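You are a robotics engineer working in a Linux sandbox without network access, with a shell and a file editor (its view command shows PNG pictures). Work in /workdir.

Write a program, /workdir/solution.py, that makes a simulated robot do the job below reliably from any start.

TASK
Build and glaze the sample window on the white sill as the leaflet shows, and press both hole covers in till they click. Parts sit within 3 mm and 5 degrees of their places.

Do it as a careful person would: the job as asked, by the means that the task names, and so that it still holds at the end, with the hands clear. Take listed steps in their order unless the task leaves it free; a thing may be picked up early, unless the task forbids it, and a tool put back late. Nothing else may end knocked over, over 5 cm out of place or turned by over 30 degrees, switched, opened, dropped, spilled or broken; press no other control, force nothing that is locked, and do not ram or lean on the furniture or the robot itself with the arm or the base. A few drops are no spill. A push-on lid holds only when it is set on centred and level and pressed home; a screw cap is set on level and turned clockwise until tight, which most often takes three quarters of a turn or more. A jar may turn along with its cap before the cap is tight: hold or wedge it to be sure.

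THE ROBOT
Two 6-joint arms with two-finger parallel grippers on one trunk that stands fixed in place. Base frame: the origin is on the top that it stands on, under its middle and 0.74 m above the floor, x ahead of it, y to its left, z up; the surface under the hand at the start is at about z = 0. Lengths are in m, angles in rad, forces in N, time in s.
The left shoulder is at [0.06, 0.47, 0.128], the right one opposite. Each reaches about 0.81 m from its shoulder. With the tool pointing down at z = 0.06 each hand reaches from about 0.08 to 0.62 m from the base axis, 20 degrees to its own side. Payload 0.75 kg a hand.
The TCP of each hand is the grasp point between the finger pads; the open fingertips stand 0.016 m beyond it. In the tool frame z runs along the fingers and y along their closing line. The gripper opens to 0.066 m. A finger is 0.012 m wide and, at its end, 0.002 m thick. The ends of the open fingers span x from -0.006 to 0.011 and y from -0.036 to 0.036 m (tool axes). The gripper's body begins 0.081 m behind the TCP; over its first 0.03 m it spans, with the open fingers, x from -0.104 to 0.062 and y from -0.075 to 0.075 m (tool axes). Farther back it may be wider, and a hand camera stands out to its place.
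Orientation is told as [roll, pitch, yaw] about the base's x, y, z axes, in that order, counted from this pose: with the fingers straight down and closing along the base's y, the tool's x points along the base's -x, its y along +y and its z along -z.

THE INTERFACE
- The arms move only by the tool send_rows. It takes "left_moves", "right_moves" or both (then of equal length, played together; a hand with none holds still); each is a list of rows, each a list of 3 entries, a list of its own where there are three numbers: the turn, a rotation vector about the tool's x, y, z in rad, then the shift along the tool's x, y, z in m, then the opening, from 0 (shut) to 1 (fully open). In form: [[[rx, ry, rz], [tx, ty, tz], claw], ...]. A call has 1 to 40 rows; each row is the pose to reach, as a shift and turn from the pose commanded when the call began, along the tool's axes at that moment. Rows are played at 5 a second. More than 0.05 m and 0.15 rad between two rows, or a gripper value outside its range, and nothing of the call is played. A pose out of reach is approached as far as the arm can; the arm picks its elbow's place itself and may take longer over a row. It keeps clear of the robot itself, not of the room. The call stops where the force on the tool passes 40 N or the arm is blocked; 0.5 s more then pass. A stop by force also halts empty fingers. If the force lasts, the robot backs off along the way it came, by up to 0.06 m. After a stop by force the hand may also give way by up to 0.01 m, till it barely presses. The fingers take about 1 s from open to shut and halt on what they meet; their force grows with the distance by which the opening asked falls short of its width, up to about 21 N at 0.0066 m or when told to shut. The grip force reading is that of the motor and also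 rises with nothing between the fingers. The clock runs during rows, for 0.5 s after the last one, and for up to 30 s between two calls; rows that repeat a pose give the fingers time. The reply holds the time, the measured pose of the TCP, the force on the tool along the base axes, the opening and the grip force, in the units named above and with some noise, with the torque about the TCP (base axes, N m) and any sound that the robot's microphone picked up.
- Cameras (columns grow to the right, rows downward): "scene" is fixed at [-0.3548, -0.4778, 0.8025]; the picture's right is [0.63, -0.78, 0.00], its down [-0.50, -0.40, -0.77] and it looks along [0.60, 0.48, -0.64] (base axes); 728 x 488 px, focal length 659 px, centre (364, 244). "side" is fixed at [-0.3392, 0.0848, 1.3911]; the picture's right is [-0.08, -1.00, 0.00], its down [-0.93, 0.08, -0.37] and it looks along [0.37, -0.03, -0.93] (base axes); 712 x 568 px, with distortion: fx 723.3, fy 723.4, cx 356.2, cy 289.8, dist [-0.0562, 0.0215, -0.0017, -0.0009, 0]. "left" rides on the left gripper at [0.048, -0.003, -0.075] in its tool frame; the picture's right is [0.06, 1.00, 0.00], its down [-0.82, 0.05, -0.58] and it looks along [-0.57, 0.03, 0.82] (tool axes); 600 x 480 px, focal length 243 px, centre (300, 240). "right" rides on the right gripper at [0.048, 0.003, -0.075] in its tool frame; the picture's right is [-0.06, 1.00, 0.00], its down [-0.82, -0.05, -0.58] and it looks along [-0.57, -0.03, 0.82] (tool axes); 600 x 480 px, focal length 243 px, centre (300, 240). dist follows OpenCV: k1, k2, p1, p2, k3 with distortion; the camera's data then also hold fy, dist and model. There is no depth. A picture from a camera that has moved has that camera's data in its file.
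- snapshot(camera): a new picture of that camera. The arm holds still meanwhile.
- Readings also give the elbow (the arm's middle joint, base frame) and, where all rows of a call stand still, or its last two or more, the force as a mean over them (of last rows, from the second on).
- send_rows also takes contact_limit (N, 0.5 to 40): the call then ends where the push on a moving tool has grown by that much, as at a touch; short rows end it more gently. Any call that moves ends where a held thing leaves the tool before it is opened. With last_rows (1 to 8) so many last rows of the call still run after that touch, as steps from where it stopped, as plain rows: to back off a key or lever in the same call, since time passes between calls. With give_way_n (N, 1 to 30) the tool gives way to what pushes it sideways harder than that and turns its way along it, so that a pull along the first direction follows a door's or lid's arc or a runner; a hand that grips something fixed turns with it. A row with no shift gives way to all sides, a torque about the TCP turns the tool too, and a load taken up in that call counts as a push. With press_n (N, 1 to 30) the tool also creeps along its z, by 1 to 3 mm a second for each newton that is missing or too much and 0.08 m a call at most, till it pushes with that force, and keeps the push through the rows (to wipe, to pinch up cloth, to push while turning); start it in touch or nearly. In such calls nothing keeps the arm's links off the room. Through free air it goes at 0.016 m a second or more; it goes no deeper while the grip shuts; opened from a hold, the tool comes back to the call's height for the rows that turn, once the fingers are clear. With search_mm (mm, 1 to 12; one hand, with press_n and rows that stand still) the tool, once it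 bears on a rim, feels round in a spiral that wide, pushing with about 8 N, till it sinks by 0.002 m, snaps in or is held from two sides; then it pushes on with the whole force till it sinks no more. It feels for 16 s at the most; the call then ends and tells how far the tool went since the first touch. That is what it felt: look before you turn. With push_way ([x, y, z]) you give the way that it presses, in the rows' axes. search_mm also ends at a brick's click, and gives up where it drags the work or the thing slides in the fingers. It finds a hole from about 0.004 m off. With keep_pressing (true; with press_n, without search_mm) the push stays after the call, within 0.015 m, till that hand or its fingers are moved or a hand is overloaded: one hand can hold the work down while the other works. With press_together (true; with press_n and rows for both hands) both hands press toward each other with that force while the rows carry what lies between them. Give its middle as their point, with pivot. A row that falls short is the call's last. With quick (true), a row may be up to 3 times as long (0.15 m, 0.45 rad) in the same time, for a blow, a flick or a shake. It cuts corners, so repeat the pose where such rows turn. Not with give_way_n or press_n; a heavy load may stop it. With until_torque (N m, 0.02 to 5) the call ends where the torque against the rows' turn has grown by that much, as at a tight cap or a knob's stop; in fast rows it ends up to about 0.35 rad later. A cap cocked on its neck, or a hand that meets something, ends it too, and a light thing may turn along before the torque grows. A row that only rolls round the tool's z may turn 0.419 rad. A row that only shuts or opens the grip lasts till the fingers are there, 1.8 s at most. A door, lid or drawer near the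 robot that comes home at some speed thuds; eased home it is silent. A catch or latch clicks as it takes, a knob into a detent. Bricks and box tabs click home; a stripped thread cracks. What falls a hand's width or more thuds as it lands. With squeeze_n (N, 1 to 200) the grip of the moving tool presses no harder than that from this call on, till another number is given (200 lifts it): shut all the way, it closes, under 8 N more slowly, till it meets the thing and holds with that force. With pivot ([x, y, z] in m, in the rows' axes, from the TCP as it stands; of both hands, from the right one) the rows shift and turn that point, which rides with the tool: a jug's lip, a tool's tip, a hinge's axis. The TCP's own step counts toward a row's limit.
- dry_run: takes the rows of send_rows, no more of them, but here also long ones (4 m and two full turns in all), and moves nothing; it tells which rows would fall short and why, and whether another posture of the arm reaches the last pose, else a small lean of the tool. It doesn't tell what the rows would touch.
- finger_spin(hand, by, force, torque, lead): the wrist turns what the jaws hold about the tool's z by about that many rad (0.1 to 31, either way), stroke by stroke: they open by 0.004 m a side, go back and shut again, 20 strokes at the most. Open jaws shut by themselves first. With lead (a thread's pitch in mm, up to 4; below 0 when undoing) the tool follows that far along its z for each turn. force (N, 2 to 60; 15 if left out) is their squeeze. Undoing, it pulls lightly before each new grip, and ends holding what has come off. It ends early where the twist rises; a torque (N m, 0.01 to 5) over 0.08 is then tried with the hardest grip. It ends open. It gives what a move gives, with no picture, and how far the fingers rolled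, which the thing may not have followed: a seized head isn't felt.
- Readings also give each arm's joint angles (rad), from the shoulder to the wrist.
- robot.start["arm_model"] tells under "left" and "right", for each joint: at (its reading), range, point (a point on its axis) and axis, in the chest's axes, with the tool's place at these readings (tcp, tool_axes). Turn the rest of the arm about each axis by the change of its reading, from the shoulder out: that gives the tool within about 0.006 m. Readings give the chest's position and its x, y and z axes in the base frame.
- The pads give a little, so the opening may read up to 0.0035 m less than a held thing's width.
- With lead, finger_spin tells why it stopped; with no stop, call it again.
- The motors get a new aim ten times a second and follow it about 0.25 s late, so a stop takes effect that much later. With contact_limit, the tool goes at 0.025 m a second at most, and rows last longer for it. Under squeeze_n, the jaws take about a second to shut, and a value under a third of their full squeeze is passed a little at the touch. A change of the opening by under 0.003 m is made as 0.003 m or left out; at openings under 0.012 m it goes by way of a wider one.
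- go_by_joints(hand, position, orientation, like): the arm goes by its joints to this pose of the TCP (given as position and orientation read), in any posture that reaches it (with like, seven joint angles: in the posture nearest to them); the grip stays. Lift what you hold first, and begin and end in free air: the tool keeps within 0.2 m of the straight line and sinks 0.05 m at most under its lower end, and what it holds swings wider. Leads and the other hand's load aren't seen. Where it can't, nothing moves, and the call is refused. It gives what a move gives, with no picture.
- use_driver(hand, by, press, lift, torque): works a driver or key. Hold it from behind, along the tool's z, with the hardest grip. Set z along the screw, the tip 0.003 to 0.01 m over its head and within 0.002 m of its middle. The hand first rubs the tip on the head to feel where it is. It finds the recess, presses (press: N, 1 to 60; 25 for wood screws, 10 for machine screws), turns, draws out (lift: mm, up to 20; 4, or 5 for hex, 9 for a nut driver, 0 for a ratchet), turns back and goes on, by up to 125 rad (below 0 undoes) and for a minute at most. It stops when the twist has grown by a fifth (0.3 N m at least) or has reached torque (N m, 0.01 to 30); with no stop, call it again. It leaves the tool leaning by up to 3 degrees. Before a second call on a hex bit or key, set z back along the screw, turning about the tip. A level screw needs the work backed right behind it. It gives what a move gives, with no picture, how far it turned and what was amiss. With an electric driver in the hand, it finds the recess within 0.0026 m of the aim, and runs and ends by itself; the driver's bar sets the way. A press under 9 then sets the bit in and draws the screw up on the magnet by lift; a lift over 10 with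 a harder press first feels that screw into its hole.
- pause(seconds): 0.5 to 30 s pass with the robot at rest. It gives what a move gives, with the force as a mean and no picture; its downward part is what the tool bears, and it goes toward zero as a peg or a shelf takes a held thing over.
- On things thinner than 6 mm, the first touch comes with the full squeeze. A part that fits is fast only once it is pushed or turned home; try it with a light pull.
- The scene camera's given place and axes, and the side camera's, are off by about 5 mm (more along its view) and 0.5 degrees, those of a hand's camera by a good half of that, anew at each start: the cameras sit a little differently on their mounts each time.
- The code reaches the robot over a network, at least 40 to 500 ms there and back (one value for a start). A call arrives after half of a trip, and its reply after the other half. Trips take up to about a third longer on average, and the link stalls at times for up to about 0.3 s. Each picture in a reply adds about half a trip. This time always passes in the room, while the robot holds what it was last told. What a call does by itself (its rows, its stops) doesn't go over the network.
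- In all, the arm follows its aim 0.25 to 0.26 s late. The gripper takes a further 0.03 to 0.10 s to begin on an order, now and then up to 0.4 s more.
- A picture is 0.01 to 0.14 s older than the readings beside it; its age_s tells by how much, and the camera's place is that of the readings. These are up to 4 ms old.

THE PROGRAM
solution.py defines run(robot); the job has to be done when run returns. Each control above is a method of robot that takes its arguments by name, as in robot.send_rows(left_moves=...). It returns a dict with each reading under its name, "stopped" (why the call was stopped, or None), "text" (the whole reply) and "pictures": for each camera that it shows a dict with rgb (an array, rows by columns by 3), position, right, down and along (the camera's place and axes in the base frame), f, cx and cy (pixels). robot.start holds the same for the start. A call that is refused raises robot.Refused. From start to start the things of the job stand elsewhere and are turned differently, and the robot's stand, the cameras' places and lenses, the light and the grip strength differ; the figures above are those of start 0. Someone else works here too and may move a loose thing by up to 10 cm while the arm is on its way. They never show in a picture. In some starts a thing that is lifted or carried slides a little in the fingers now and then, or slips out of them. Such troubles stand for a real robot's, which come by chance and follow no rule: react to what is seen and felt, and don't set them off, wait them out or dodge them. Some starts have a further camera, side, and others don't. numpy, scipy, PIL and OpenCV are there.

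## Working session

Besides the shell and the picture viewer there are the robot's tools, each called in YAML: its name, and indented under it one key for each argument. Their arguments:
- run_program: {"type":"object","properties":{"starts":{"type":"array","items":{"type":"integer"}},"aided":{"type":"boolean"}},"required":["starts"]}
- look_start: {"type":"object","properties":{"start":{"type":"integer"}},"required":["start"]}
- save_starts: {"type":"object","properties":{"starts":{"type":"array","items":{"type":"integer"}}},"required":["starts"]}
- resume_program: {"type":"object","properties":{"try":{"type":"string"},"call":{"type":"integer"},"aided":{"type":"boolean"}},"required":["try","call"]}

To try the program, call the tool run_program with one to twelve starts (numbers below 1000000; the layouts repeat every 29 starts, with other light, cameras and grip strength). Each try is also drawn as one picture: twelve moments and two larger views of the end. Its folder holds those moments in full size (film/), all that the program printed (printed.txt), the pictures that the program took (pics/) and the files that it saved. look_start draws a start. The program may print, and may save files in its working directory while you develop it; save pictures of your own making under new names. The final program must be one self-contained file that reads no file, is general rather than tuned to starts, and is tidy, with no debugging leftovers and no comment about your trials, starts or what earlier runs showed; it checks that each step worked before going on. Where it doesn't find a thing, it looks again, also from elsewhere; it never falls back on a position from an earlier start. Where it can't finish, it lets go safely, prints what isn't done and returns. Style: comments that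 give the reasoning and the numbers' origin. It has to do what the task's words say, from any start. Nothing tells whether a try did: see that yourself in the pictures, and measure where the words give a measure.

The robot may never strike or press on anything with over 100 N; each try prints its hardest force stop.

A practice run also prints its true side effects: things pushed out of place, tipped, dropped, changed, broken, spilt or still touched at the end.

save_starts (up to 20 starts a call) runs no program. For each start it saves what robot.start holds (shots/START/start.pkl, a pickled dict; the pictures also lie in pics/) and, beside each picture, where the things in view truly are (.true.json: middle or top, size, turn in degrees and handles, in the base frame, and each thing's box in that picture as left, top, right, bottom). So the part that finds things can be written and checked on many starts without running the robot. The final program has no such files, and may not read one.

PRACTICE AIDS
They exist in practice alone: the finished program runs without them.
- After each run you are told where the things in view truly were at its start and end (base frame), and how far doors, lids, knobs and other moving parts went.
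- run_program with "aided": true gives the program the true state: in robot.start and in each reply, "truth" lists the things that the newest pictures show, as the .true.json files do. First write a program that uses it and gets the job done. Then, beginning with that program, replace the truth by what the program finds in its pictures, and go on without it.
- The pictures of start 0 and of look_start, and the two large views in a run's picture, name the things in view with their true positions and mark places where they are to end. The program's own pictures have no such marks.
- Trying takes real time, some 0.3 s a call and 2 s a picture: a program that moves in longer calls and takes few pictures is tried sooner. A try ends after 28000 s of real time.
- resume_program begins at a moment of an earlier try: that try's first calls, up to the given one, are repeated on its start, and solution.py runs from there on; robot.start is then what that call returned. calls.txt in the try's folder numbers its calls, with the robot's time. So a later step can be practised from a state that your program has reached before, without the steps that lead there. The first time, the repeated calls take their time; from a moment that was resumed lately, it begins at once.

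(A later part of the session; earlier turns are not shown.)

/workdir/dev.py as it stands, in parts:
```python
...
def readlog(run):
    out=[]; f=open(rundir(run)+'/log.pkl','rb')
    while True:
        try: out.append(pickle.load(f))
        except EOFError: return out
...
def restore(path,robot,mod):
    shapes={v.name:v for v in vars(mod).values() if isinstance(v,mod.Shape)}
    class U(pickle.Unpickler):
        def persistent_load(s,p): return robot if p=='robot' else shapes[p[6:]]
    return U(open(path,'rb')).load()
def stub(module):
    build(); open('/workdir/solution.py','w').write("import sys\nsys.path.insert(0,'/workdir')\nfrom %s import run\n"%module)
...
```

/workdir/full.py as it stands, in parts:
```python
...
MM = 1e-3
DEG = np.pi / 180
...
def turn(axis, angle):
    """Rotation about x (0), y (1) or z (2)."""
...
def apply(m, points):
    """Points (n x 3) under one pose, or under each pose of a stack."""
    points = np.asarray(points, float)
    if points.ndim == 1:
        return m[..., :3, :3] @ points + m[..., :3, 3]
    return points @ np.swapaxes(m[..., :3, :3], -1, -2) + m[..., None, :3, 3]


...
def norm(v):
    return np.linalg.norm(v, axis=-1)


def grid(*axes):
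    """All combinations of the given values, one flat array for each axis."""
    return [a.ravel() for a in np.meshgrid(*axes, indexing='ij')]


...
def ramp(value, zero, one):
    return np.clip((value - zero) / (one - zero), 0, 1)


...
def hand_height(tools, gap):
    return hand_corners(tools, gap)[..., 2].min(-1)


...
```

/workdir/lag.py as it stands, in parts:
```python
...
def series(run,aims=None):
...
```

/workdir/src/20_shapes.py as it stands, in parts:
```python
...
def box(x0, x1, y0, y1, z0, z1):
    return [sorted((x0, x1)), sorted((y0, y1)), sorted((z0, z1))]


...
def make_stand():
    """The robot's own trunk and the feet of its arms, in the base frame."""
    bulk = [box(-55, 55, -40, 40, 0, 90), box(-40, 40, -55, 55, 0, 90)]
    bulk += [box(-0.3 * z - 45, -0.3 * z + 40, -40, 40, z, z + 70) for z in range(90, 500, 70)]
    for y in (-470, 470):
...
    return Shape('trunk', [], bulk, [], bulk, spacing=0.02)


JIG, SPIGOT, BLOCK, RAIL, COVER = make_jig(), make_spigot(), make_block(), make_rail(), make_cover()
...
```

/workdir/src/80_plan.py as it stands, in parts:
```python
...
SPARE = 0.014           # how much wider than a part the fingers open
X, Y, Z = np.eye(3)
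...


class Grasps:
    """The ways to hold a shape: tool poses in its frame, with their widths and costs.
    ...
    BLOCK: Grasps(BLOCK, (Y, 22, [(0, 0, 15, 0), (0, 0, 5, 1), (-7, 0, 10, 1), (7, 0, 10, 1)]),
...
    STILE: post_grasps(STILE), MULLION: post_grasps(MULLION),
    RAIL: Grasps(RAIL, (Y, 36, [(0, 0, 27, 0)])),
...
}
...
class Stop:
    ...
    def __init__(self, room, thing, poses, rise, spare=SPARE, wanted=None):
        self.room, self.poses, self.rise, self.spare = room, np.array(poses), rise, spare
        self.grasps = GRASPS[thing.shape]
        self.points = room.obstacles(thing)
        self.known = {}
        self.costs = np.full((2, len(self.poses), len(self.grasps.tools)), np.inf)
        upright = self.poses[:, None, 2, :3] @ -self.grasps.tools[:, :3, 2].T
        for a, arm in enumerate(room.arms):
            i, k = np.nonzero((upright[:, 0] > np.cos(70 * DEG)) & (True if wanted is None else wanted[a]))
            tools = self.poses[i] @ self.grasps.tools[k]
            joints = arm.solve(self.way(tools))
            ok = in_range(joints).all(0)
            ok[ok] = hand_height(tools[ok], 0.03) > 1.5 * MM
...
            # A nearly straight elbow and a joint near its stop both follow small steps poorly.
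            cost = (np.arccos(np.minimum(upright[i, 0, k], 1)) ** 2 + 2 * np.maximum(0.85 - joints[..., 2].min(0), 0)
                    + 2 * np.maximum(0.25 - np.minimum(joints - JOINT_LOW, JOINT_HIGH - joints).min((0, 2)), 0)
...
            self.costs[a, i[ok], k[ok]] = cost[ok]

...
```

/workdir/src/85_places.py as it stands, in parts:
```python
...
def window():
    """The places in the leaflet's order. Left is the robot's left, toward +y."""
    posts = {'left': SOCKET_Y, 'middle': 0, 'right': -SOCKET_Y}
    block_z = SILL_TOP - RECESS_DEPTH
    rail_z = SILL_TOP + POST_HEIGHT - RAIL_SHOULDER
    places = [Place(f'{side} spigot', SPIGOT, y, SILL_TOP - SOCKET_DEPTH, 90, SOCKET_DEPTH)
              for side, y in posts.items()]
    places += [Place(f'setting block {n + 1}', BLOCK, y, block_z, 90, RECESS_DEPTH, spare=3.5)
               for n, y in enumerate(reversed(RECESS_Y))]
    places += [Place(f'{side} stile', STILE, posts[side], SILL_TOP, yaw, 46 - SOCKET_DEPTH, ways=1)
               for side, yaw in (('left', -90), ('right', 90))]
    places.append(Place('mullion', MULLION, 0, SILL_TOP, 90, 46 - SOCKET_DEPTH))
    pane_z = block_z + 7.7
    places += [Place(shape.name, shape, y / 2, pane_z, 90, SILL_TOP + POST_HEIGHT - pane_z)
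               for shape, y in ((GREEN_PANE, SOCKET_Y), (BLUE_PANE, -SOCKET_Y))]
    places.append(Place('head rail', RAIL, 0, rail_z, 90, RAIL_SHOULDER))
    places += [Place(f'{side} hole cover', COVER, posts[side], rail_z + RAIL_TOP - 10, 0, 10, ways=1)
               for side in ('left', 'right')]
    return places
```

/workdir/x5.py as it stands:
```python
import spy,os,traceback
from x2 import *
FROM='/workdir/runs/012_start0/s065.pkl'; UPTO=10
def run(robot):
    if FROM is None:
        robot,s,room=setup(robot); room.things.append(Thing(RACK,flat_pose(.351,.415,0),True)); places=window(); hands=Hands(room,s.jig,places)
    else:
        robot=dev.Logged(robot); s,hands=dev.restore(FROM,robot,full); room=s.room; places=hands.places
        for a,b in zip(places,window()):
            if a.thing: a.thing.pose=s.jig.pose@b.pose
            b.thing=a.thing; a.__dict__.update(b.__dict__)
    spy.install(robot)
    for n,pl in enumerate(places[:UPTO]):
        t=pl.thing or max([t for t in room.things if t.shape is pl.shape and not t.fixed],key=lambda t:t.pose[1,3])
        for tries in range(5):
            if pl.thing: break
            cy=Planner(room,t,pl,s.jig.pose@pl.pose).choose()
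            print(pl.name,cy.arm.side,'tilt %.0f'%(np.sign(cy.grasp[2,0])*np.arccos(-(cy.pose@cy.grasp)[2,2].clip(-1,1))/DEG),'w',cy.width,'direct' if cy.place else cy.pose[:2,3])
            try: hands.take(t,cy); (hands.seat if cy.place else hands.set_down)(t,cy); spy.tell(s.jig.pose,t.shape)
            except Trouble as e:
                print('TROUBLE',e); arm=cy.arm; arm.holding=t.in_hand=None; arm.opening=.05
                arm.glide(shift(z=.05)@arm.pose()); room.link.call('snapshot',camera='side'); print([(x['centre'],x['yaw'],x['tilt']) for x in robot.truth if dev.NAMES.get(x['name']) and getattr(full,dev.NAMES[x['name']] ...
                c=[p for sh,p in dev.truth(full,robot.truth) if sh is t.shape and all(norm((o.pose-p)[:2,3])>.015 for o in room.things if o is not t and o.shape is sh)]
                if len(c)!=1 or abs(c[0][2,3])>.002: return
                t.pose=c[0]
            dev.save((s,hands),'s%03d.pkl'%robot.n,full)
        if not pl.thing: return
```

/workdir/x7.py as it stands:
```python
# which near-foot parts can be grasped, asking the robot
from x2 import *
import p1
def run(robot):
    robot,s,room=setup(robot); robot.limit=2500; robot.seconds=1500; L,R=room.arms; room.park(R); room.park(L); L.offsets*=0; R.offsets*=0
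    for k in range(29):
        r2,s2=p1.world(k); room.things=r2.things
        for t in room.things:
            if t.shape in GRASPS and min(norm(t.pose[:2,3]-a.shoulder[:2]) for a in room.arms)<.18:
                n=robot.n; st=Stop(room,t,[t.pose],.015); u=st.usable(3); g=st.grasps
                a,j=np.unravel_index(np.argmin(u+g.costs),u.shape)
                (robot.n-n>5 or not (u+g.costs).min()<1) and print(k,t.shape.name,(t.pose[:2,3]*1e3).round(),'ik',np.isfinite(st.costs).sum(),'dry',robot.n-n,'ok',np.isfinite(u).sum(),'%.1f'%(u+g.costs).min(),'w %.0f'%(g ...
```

```bash
cd /workdir && python3 - <<'E'
p='src/20_shapes.py'; s=open(p).read()
s=s.replace('''        bulk += [box(-140, 160, y - 62, y + 62, 0, 60), box(-20, 130, y - 100, y + 100, 0, 15),
                 box(-130, 115, y - 62, y + 62, 0, 160)]''','''        bulk += [box(-140, 160, y - 45, y + 45, 0, 13), box(-10, 130, y - 75, y + 75, 0, 13),
                 box(15, 105, y - 100, y + 100, 0, 13), box(-130, 120, y - 30, y + 30, 0, 160),
                 box(-130, 105, y - 48, y + 48, 0, 160), box(30, 90, y - 60, y + 60, 0, 160)]''')
open(p,'w').write(s)
p='src/80_plan.py'; s=open(p).read()
s=s.replace('''                  (X, 26, [(0, -6, 7, 2), (0, 6, 7, 2)])),''','''                  (X, 26, [(0, y, z, 2) for y in (-7, 7) for z in (6, 12)])),''')
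s=s.replace("    COVER: Grasps(COVER, (Y, 21, [(0, 0, 15, 0)])),","    COVER: Grasps(COVER, *[(turn(2, a)[:3, 1], 21, [(0, 0, 15, 0)]) for a in np.arange(0, 180, 15) * DEG]),")
s=s.replace('''            ok[ok] = hand_height(tools[ok], 0.03) > 1.5 * MM
''','''            ok[ok] = hand_height(tools[ok], 0.03) > 1.5 * MM
            # The robot keeps the fingers' slide about 0.1 m off the arm's own upright axis.
            from_foot = norm(apply(tools, SLIDE)[..., :2] - arm.shoulder[:2]).min(-1)
            ok &= from_foot > 0.085
''')
s=s.replace('''.min((0, 2)), 0))
''','''.min((0, 2)), 0)
                    + ramp(from_foot, 0.115, 0.085))
''')
s=s.replace("X, Y, Z = np.eye(3)\n","X, Y, Z = np.eye(3)\nSLIDE = np.stack(grid((-33, 28), (-78, -39, 0, 39, 78), (-108, -73)), 1) * MM\n")
open(p,'w').write(s)
p='src/85_places.py'; s=open(p).read()
s=s.replace("0, 10, ways=12)","0, 10, ways=1)")
open(p,'w').write(s)
import dev; dev.stub('x7')
E
sed -i "s/print(k,t.shape.name,(t.pose/(robot.n-n>5 or not (u+g.costs).min()<1) and print(k,t.shape.name,(t.pose/" x7.py
```

```text
(no output)
```

resume_program:
  try: "008_start0"
  call: 54

```text
start 0: the program ran to its end; ended at 247 s after 296 calls; force stops 0; side effects: none; picture: runs/017_start0/film.png
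truly, at the start (base frame, m): frame spigot middle [0.417, 0.017, 0.023], turned -64.0 degrees; white window stile middle [0.268, -0.239, 0.052], turned -155.0 degrees; frame spigot middle [0.034, 0.094, 0.023], turned 165.0 degrees; white window mullion middle [0.334, -0.336, 0.052], turned 20.0 degrees; frame spigot middle [0.357, -0.102, 0.023], turned -64.0 degrees; white window stile middle [0.355, -0.404, 0.052], turned -111.0 degrees; blue setting block middle [0.085, 0.094, 0.009], turned 15.0 degrees; blue setting block middle [0.122, 0.264, 0.009], turned -21.0 degrees; blue setting block middle [0.186, 0.384, 0.009], turned 89.0 degrees; blue setting block middle [0.369, 0.104, 0.009], turned -86.0 degrees; green tinted pane middle [0.321, 0.415, 0.055], turned -90.0 degrees; blue tinted pane middle [0.381, 0.415, 0.055], turned -90.0 degrees; white head rail middle [0.164, 0.041, 0.019], turned -92.0 degrees; black hole cover middle [0.502, -0.301, 0.008], turned 136.0 degrees; black hole cover middle [0.271, -0.403, 0.008], turned 27.0 degrees; leaflet middle [0.566, 0.071, 0.133], turned -90.0 degrees
truly, at the end (base frame, m): frame spigot middle [0.417, 0.017, 0.023], turned -64.0 degrees; white window stile middle [0.268, -0.239, 0.052], turned -155.0 degrees; frame spigot middle [0.034, 0.094, 0.023], turned 165.0 degrees; white window mullion middle [0.334, -0.336, 0.052], turned 20.0 degrees; frame spigot middle [0.357, -0.102, 0.023], turned -64.0 degrees; white window stile middle [0.355, -0.404, 0.052], turned -111.0 degrees; blue setting block middle [0.085, 0.094, 0.009], turned 15.0 degrees; blue setting block middle [0.122, 0.264, 0.009], turned -21.0 degrees; blue setting block middle [0.186, 0.384, 0.009], turned 89.0 degrees; blue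 setting block middle [0.369, 0.104, 0.009], turned -86.0 degrees; green tinted pane middle [0.321, 0.415, 0.055], turned -90.0 degrees; blue tinted pane middle [0.381, 0.415, 0.055], turned -90.0 degrees; white head rail middle [0.164, 0.041, 0.019], turned -92.0 degrees; black hole cover middle [0.502, -0.301, 0.008], turned 136.0 degrees; black hole cover middle [0.271, -0.403, 0.008], turned 27.0 degrees
0 setting block [186. 384.] ik 44 dry 7 ok 3 0.5 w 22 tilt 30
3 stile [  -4. -337.] ik 55 dry 3 ok 3 2.0 w 32 tilt 0
4 setting block [124. 353.] ik 32 dry 22 ok 3 2.8 w 26 tilt 30
6 setting block [200. 434.] ik 16 dry 3 ok 3 2.1 w 26 tilt 15
9 spigot [  41. -334.] ik 120 dry 34 ok 3 0.8 w 16 tilt 23
11 spigot [ 137. -328.] ik 148 dry 3 ok 3 1.1 w 16 tilt 8
13 stile [ 211. -482.] ik 77 dry 3 ok 3 1.2 w 36 tilt 52
16 setting block [181. 370.] ik 24 dry 10 ok 3 2.0 w 26 tilt 8
19 mullion [  49. -336.] ik 72 dry 16 ok 3 2.0 w 41 tilt 8
22 hole cover [ 202. -449.] ik 103 dry 4 ok 1 1.8 w 21 tilt 8
22 setting block [158. 373.] ik 29 dry 18 ok 1 2.6 w 26 tilt 15
23 setting block [ 84. 331.] ik 18 dry 5 ok 3 2.1 w 26 tilt 15
25 setting block [114. 338.] ik 29 dry 9 ok 3 2.1 w 26 tilt 15
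25 spigot [ 152. -376.] ik 98 dry 81 ok 0 inf w 16 tilt 90
28 hole cover [  79. -352.] ik 61 dry 10 ok 3 0.5 w 21 tilt 23
```

```bash
cd /workdir && python3 -c "import dev; dev.stub('x5')"; cat > show.sh <<'E'
#!/bin/bash
# compact view of a run's prints
cut -c1-150 /workdir/runs/$(printf %03d $1)_*/printed.txt | sed 's/ F \[[^ ]* [^ ]* / F[/; s/glide //; s/ rot \[[^]]*\]//' | sed -n "${2:-1},${3:-150}p"
E
chmod +x show.sh; cat >> spy.py <<'E'
def pad():
    # keeps the tool's reply short
    print('.'*1500)
E
sed -i 's/^def run(robot):/def run(robot):\n    try: go(robot)\n    finally: sys.stdout.flush()\ndef go(robot):/; s/^import spy,os,traceback/import spy,os,sys,traceback/' x5.py
```

```text
(no output)
```

resume_program:
  try: "012_start0"
  call: 119
  aided: true

```text
start 0: the program ran to its end; ended at 437 s after 136 calls; force stops 0; side effects: none; picture: runs/018_start0/film.png
truly, at the start (base frame, m): frame spigot middle [0.417, 0.017, 0.023], turned -64.0 degrees; white window stile middle [0.268, -0.239, 0.052], turned -155.0 degrees; frame spigot middle [0.034, 0.094, 0.023], turned 165.0 degrees; white window mullion middle [0.334, -0.336, 0.052], turned 20.0 degrees; frame spigot middle [0.357, -0.102, 0.023], turned -64.0 degrees; white window stile middle [0.355, -0.404, 0.052], turned -111.0 degrees; blue setting block middle [0.085, 0.094, 0.009], turned 15.0 degrees; blue setting block middle [0.122, 0.264, 0.009], turned -21.0 degrees; blue setting block middle [0.186, 0.384, 0.009], turned 89.0 degrees; blue setting block middle [0.369, 0.104, 0.009], turned -86.0 degrees; green tinted pane middle [0.321, 0.415, 0.055], turned -90.0 degrees; blue tinted pane middle [0.381, 0.415, 0.055], turned -90.0 degrees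; white head rail middle [0.164, 0.041, 0.019], turned -92.0 degrees; black hole cover middle [0.502, -0.301, 0.008], turned 136.0 degrees; black hole cover middle [0.271, -0.403, 0.008], turned 27.0 degrees; leaflet middle [0.566, 0.071, 0.133], turned -90.0 degrees
truly, at the end (base frame, m): frame spigot middle [0.291, 0.07, 0.043], turned -90.0 degrees; white window stile middle [0.279, -0.31, 0.016], turned -62.0 degrees; frame spigot middle [0.291, 0.248, 0.043], turned 90.0 degrees; white window mullion middle [0.345, -0.378, 0.052], turned 20.0 degrees; frame spigot middle [0.291, -0.108, 0.043], turned -90.0 degrees; white window stile middle [0.366, -0.418, 0.052], turned -109.0 degrees; blue setting block middle [0.291, -0.056, 0.044], turned -89.0 degrees; blue setting block middle [0.291, 0.121, 0.044], turned -90.0 degrees; blue setting block middle [0.291, 0.196, 0.044], turned -91.0 degrees; blue setting block middle [0.291, 0.018, 0.044], turned 90.0 degrees; green tinted pane middle [0.321, 0.415, 0.055], turned -90.0 degrees; blue tinted pane middle [0.381, 0.415, 0.055], turned -90.0 degrees; white head rail middle [0.164, 0.041, 0.019], turned -92.0 degrees; black hole cover middle [0.502, -0.301, 0.008], turned 136.0 degrees; black hole cover middle [0.271, -0.403, 0.008], turned 27.0 degrees; leaflet middle [0.566, 0.071, 0.133], turned -90.0 degrees
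 glide dz -14.0 miss [-1.4 1.7 -1.7] rot [0.1 0.3 -0.2] F [1.0 1.4 3.9]  
  110 fit setting block 0.72/111 [-0.3 -1.7 0.8 -0.1 0.9 -0.0]
  110 fit window 0.80/490 [0.5 -0.0 0.5 -0.0 0.1 -0.0]
  111 r glide dz -2.0 miss [-2.7 -0.1 -1.7] rot [-0.0 0.4 -0.0] F [-6.2 -11.4 0.3]  
  112 r glide dz -2.3 miss [0.9 1.0 0.5] rot [0.1 0.3 0.0] F [-4.3 -5.5 6.1]  
  113 r glide dz -2.5 miss [0.4 0.5 1.1] rot [0.4 0.1 0.1] F [7.6 13.1 0.5]  
  114 r glide dz -8.1 miss [-0.3 0.2 6.3] rot [0.8 -0.1 0.2] F [-1.7 -1.8 15.7]  
  115 r glide dz -8.3 miss [-0.3 0.2 8.3] rot [0.3 -0.1 -0.0] F [-12.4 -22.5 21.5]  
  117 grip 25.6 -> 21.1 moved [-0.1 0.0 0.0] 
  118 r glide dz 15.0 miss [0.2 -0.3 -3.8] rot [-0.3 0.3 0.1] F [0.6 0.3 -6.8]  
  119 r glide dz 30.0 miss [-0.0 0.3 0.5] rot [0.0 -0.0 0.0] F [0.7 1.9 -6.4]  
  truth [0.291, -0.056, 0.044] yaw -89.0 tilt 0 [0.035, 0.053]
  truth [0.291, 0.121, 0.044] yaw -90.0 tilt 0 [0.035, 0.053]
  truth [0.291, 0.196, 0.044] yaw -91.0 tilt 0 [0.035, 0.053]
  truth [0.291, 0.018, 0.044] yaw 90.0 tilt 0 [0.035, 0.053]
left stile right tilt 60 w 0.036000000000000004 direct
TROUBLE stopped in row 4 (right hand): the arm was blocked (upper arm on something outside); the commanded pose is now the measured one
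  123 r glide dz 50.0 miss [1.2 2.8 -31.8] rot [-2.5 -0.2 -0.2] F [1.8 4.5 1.3]  stopped in row 6 (right hand): the arm was blocked (upper arm on something outside); the commanded pose is now the measured one
[([0.268, -0.239, 0.052], -155.0, 0), ([0.355, -0.404, 0.052], -111.0, 0)]
left stile right tilt 60 w 0.036000000000000004 direct
  126 fit stile 0.75/174 [1.4 -2.7 -0.0 -0.1 -0.2 0.3]
  127 r glide dz -11.9 miss [-1.0 0.3 -3.5] rot [-1.0 -0.0 0.6] F [-1.9 -2.3 3.4]  
  128 r glide dz -3.4 miss [-1.0 -1.3 -4.4] rot [-0.9 0.3 0.3] F [-2.3 -5.7 1.4]  
  129 r glide dz 0.9 miss [-0.5 1.0 -2.7] rot [-0.6 0.3 0.4] F [-3.5 -6.3 2.3]  
  130 fit stile 0.84/236 [-0.3 0.0 -0.1 -0.0 0.0 -0.1]
  132 grip 0.0 -> 35.5 moved [-0.6 0.7 -0.9] 
  133 r glide dz 15.0 miss [-0.5 -1.2 -4.2] rot [-0.8 0.3 0.1] F [-1.6 1.2 -9.5]  
TROUBLE stopped in row 9 (right hand): the arm was blocked (upper arm on something outside); the commanded pose is now the measured one
  135 r glide dz 50.0 miss [0.1 2.6 -40.8] rot [-2.9 0.1 1.1] F [1.3 5.2 1.5] heard=thud stopped in row 5 (right hand): the arm was blocked (upper arm on something outside); the commanded pose is now the measured one
[([0.279, -0.31, 0.016], -62.0, 90), ([0.366, -0.418, 0.052], -109.0, 0)]
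```

```bash
cd /workdir && ./show.sh 18 1 100
```

```text
setting block 1 left tilt -0 w 0.026000000000000002 direct
  32 fit setting block 0.92/119 [0.1 -0.7 1.5 0.0 -0.1 0.5]
  33 l dz -23.6 miss [0.4 -0.7 -0.1] F[4.8]  
  34 l dz -13.9 miss [-0.2 -0.9 -0.9] F[5.3]  
  35 l dz -6.1 miss [-0.3 -0.3 -0.1] F[5.0]  
  36 fit setting block 0.87/158 [-0.3 0.0 0.5 -0.0 -0.0 -0.0]
  38 grip 0.0 -> 25.3 moved [-0.3 -1.0 -0.4] 
  39 l dz 15.0 miss [-0.2 0.2 -0.9] F[-7.2]  
  41 l dz -14.6 miss [-0.3 0.6 -1.8] F[4.1]  
  42 fit setting block 0.88/130 [0.1 -1.2 0.3 -0.5 -0.0 0.7]
  42 fit window 0.83/770 [0.4 0.2 0.7 -0.0 0.2 0.1]
  43 l dz -2.2 miss [1.1 2.4 -2.1] F[-0.7]  
  44 l dz -1.9 miss [1.4 -2.5 -0.0] F[1.3]  
  45 l dz -2.0 miss [1.0 0.3 -1.7] F[-1.6]  
  46 l dz -5.3 miss [0.1 -0.0 1.0] F[10.2]  
  47 l dz -3.0 miss [0.2 -0.1 2.8] F[18.0]  
  49 grip 29.9 -> 30.2 moved [1.1 0.7 -0.1] 
  50 l dz 15.0 miss [-0.7 0.9 -1.2] F[-6.6]  
  51 l dz 30.0 miss [-0.4 0.8 -1.0] F[-6.4]  
  truth [0.291, 0.196, 0.044] yaw -91.0 tilt 0 [0.035, 0.053]
setting block 2 left tilt 0 w 0.022 direct
  54 fit setting block 0.93/124 [0.1 0.1 0.9 0.0 0.0 0.2]
  55 l dz -25.9 miss [0.3 -0.2 -0.7] F[4.7]  
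  56 l dz -13.3 miss [0.2 0.0 -0.6] F[4.6]  
  57 l dz -6.4 miss [-0.6 -0.2 0.2] F[5.5]  
  58 fit setting block 0.93/169 [0.2 0.1 0.6 -0.0 0.1 -0.0]
  60 grip 0.0 -> 21.0 moved [0.2 0.1 -0.5] 
  61 l dz 15.0 miss [-0.1 -0.2 -0.7] F[-6.9]  
  64 l dz -15.6 miss [0.3 -0.1 -1.3] F[3.5]  
  65 fit setting block 0.86/132 [-0.0 0.4 0.1 -0.1 0.4 -0.5]
  65 fit window 0.79/584 [0.2 0.4 0.3 0.1 0.0 0.0]
  66 l dz -3.3 miss [-0.4 -0.4 -1.3] F[-0.4]  
  67 l dz -2.7 miss [1.4 -0.2 -0.4] F[4.3]  
  68 l dz -1.6 miss [1.1 0.6 -0.8] F[2.9]  
  69 l dz -6.2 miss [0.4 -0.8 4.1] F[16.5]  
  70 l dz -6.1 miss [0.2 -0.8 2.3] F[15.6]  
  72 grip 25.6 -> 23.4 moved [-0.4 -0.3 0.3] 
  73 l dz 15.0 miss [-0.0 1.2 -8.7] F[-6.7]  
  74 l dz 30.0 miss [0.1 -0.5 0.8] F[-6.4]  
  truth [0.291, 0.121, 0.044] yaw -90.0 tilt 0 [0.035, 0.053]
  truth [0.291, 0.196, 0.044] yaw -91.0 tilt 0 [0.035, 0.053]
setting block 3 left tilt -0 w 0.022 direct
  77 fit setting block 0.89/120 [0.7 -0.2 1.1 0.0 -0.0 -0.2]
  78 l dz -24.2 miss [-0.5 -0.8 -0.8] F[4.4]  
  79 l dz -13.2 miss [-0.7 0.7 -1.3] F[4.5]  
  80 l dz -5.7 miss [-0.1 0.8 -2.3] F[2.7]  
  81 fit setting block 0.86/156 [-0.1 0.5 0.7 0.0 -0.1 -0.1]
  83 grip 0.0 -> 21.3 moved [-0.5 1.7 -1.4] 
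  84 l dz 15.0 miss [-1.1 1.1 -3.5] F[-7.3]  
  86 l dz -15.2 miss [-0.0 0.7 -1.4] F[3.0]  
  87 fit setting block 0.88/129 [-0.3 -0.4 -0.3 0.1 0.4 -0.5]
  87 fit window 0.84/931 [-0.0 0.4 -0.1 0.2 -0.1 -0.1]
  88 l dz -3.9 miss [-0.9 -0.1 -2.3] F[3.8]  
  89 l dz -1.7 miss [-0.5 -0.3 -2.1] F[4.7]  
  90 l dz 0.1 miss [-0.4 -0.2 -0.4] F[3.0]  
  91 l dz -6.6 miss [-0.1 -0.1 1.9] F[14.2]  
  92 l dz -3.9 miss [-0.1 -0.3 3.8] F[15.5]  
  94 grip 25.6 -> 21.8 moved [-0.1 0.3 0.6] 
  95 l dz 15.0 miss [-0.5 0.7 -3.6] F[-5.9]  
  96 l dz 30.0 miss [-0.4 0.6 0.3] F[-7.1]  
  truth [0.291, 0.121, 0.044] yaw -90.0 tilt 0 [0.035, 0.053]
  truth [0.291, 0.196, 0.044] yaw -91.0 tilt 0 [0.035, 0.053]
  truth [0.291, 0.018, 0.044] yaw 90.0 tilt 0 [0.035, 0.053]
setting block 4 right tilt -0 w 0.022 direct
  100 fit setting block 0.82/114 [0.6 -1.8 0.8 0.0 0.0 0.3]
  101 r dz -25.4 miss [-0.0 -0.1 -3.0] F[3.1]  
  102 r dz -11.0 miss [0.1 -0.6 -5.2] F[3.8]  
  103 r dz -1.8 miss [-0.4 -2.5 -9.3] F[-1.9]  
  104 fit setting block 0.76/144 [-0.2 -0.3 0.2 -0.0 0.1 -0.2]
  106 grip 0.0 -> 21.3 moved [0.2 0.5 -0.2] 
  107 r dz 15.0 miss [-0.2 0.1 -3.8] F[-5.6]  
  109 r dz -14.0 miss [-1.4 1.7 -1.7] F[3.9]  
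  110 fit setting block 0.72/111 [-0.3 -1.7 0.8 -0.1 0.9 -0.0]
  110 fit window 0.80/490 [0.5 -0.0 0.5 -0.0 0.1 -0.0]
  111 r dz -2.0 miss [-2.7 -0.1 -1.7] F[0.3]  
  112 r dz -2.3 miss [0.9 1.0 0.5] F[6.1]  
  113 r dz -2.5 miss [0.4 0.5 1.1] F[0.5]  
  114 r dz -8.1 miss [-0.3 0.2 6.3] F[15.7]  
  115 r dz -8.3 miss [-0.3 0.2 8.3] F[21.5]  
  117 grip 25.6 -> 21.1 moved [-0.1 0.0 0.0] 
  118 r dz 15.0 miss [0.2 -0.3 -3.8] F[-6.8]  
  119 r dz 30.0 miss [-0.0 0.3 0.5] F[-6.4]  
  truth [0.291, -0.056, 0.044] yaw -89.0 tilt 0 [0.035, 0.053]
  truth [0.291, 0.121, 0.044] yaw -90.0 tilt 0 [0.035, 0.053]
  truth [0.291, 0.196, 0.044] yaw -91.0 tilt 0 [0.035, 0.053]
  truth [0.291, 0.018, 0.044] yaw 90.0 tilt 0 [0.035, 0.053]
left stile right tilt 60 w 0.036000000000000004 direct
TROUBLE stopped in row 4 (right hand): the arm was blocked (upper arm on something outside); the commanded pose is now the measured one
  123 r dz 50.0 miss [1.2 2.8 -31.8] F[1.3]  stopped in row 6 (right hand): the arm was blocked (upper arm on some
[([0.268, -0.239, 0.052], -155.0, 0), ([0.355, -0.404, 0.052], -111.0, 0)]
left stile right tilt 60 w 0.036000000000000004 direct
  126 fit stile 0.75/174 [1.4 -2.7 -0.0 -0.1 -0.2 0.3]
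  127 r dz -11.9 miss [-1.0 0.3 -3.5] F[3.4]  
  128 r dz -3.4 miss [-1.0 -1.3 -4.4] F[1.4]  
  129 r dz 0.9 miss [-0.5 1.0 -2.7] F[2.3]  
  130 fit stile 0.84/236 [-0.3 0.0 -0.1 -0.0 0.0 -0.1]
  132 grip 0.0 -> 35.5 moved [-0.6 0.7 -0.9] 
  133 r dz 15.0 miss [-0.5 -1.2 -4.2] F[-9.5]  
TROUBLE stopped in row 9 (right hand): the arm was blocked (upper arm on something outside); the commanded pose is now the measured one
  135 r dz 50.0 miss [0.1 2.6 -40.8] F[1.5] heard=thud stopped in row 5 (right hand): the arm was blocked (upper arm
```

```bash
cd /workdir && cat > d5.py <<'E'
from lag import *
s,h=dev.restore('runs/012_start0/s065.pkl',None,full)
o,_=series(18,{a.side:a.aim.copy() for a in s.room.arms})
i3=lambda v:' '.join('%4.0f'%x for x in np.clip(v*1e3,-999,999))
prev={}
for d in o:
    p=prev.get(d['h']); prev[d['h']]=d
    if p and (41<=d['n']<=45 or 99<=d['n']<=113 or 127<=d['n']<=129): print('%3d %s da %s | dq %s | e %s | q %s'%(d['n'],d['h'][0],i3(d['e']+d['q']-p['e']-p['q']),i3(d['dq']),i3(d['e']),d['q'][1:5]))
L=dev.readlog(18)
for n in(122,123,134,135): print(L[n][2]['right_elbow'],L[n][2]['right_joint angles'])
E
python3 d5.py
```

```text
 41 l da   -2   28   23   -2  -35    4 | dq   -2   25   28   -1  -41    3 | e   -1   13    3   -3    0    5 | q [0.1  1.99 0.02 1.05]
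 43 l da   -3   14  -16   19    5  -23 | dq   -0   15   -3   10   -2  -13 | e   -5   12  -10    6    7   -5 | q [0.12 1.98 0.03 1.05]
 44 l da   -7    8   -2   -0  -17   -7 | dq  -11   10   -7    6  -11  -18 | e    0   10   -5   -0    0    7 | q [0.13 1.98 0.03 1.04]
 45 l da   12  -20   22  -13   -9   13 | dq    8   -0   14   -7  -13   14 | e    4   -9    2   -6    4    6 | q [0.13 1.99 0.02 1.03]
 99 r da  999  999 -878   -0 -221  999 | dq  999  999 -894  -27 -215  999 | e   -1    2    7   13   -2    3 | q [0.85 0.74 0.01 1.55]
101 r da   -2    0   85   13  -79   -4 | dq   -2    4   87   12  -82   -2 | e   -1   -2    5   14    1    1 | q [0.86 0.83 0.03 1.47]
102 r da   -0   22   23   -0  -33    0 | dq    0   23   11   -1  -22    4 | e   -1   -3   16   15  -10   -3 | q [0.88 0.84 0.02 1.45]
103 r da   -0  -27   27    2  -31   -6 | dq   -0   -2   41    3  -41    0 | e   -1  -28    3   14    0   -9 | q [0.88 0.88 0.03 1.41]
105 r da    3   24   -2   -3   -4    9 | dq    0   -0    0   -1   -1    0 | e    2   -3    0   12   -2   -1 | q [0.88 0.88 0.03 1.41]
106 r da    0   -0    0   -0   -0    0 | dq   -0   -0    1   -0   -3   -0 | e    2   -3   -1   12    1   -1 | q [0.88 0.88 0.03 1.4 ]
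107 r da    0  -29  -29    0   39   -0 | dq   -0   -2  -33    1   42    1 | e    2  -29    3   11   -2   -1 | q [0.88 0.85 0.03 1.45]
108 r da -465 -391  578   -3 -170  999 | dq -462 -430  580    3 -173  999 | e   -1   10    2    5    1    0 | q [0.45 1.43 0.03 1.27]
109 r da   -1   20   22   14  -31    0 | dq    0   25   15   11  -26    3 | e   -3    5    9    8   -4   -2 | q [0.47 1.44 0.04 1.25]
111 r da   -3   20  -30  -11   24   -3 | dq   -1   14  -11   -5   16   -1 | e   -5   10  -10    2    4   -4 | q [0.49 1.43 0.04 1.26]
112 r da   -5    7   -4   -0  -10   -5 | dq   -5    9  -10   -1   -2   -6 | e   -5    8   -4    3   -4   -3 | q [0.5  1.42 0.03 1.26]
113 r da    2  -25   23    0  -10    2 | dq    1   -5   13   -0  -14   -1 | e   -3  -13    6    3    0   -1 | q [0.49 1.43 0.03 1.25]
127 r da -134   97   -4 -189  -86   92 | dq -132   96    2 -193  -88   84 | e   -6   -6   -1    5   -1  -24 | q [-0.31  2.8  -1.69  0.79]
128 r da  -65   64  -22 -106  -28   83 | dq  -65   61  -13 -103  -29   81 | e   -6   -3  -10    1    0  -22 | q [-0.25  2.79 -1.8   0.76]
129 r da  -29   32  -13  -53  -10   42 | dq  -30   31  -15  -54  -12   40 | e   -5   -2   -8    2    3  -20 | q [-0.22  2.77 -1.85  0.75]
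[0.048, -0.5801, 0.4131] [1.457, -0.567, 0.0, 2.557, -1.127, 0.993, -1.058]
[0.048, -0.5801, 0.4131] [1.459, -0.567, 0.0, 2.485, -1.07, 1.049, -1.175]
[0.027, -0.574, 0.4141] [1.265, -0.562, 0.0, 2.564, -1.173, 0.766, -1.497]
[0.027, -0.574, 0.4141] [1.267, -0.562, 0.0, 2.517, -1.094, 0.794, -1.634]
```

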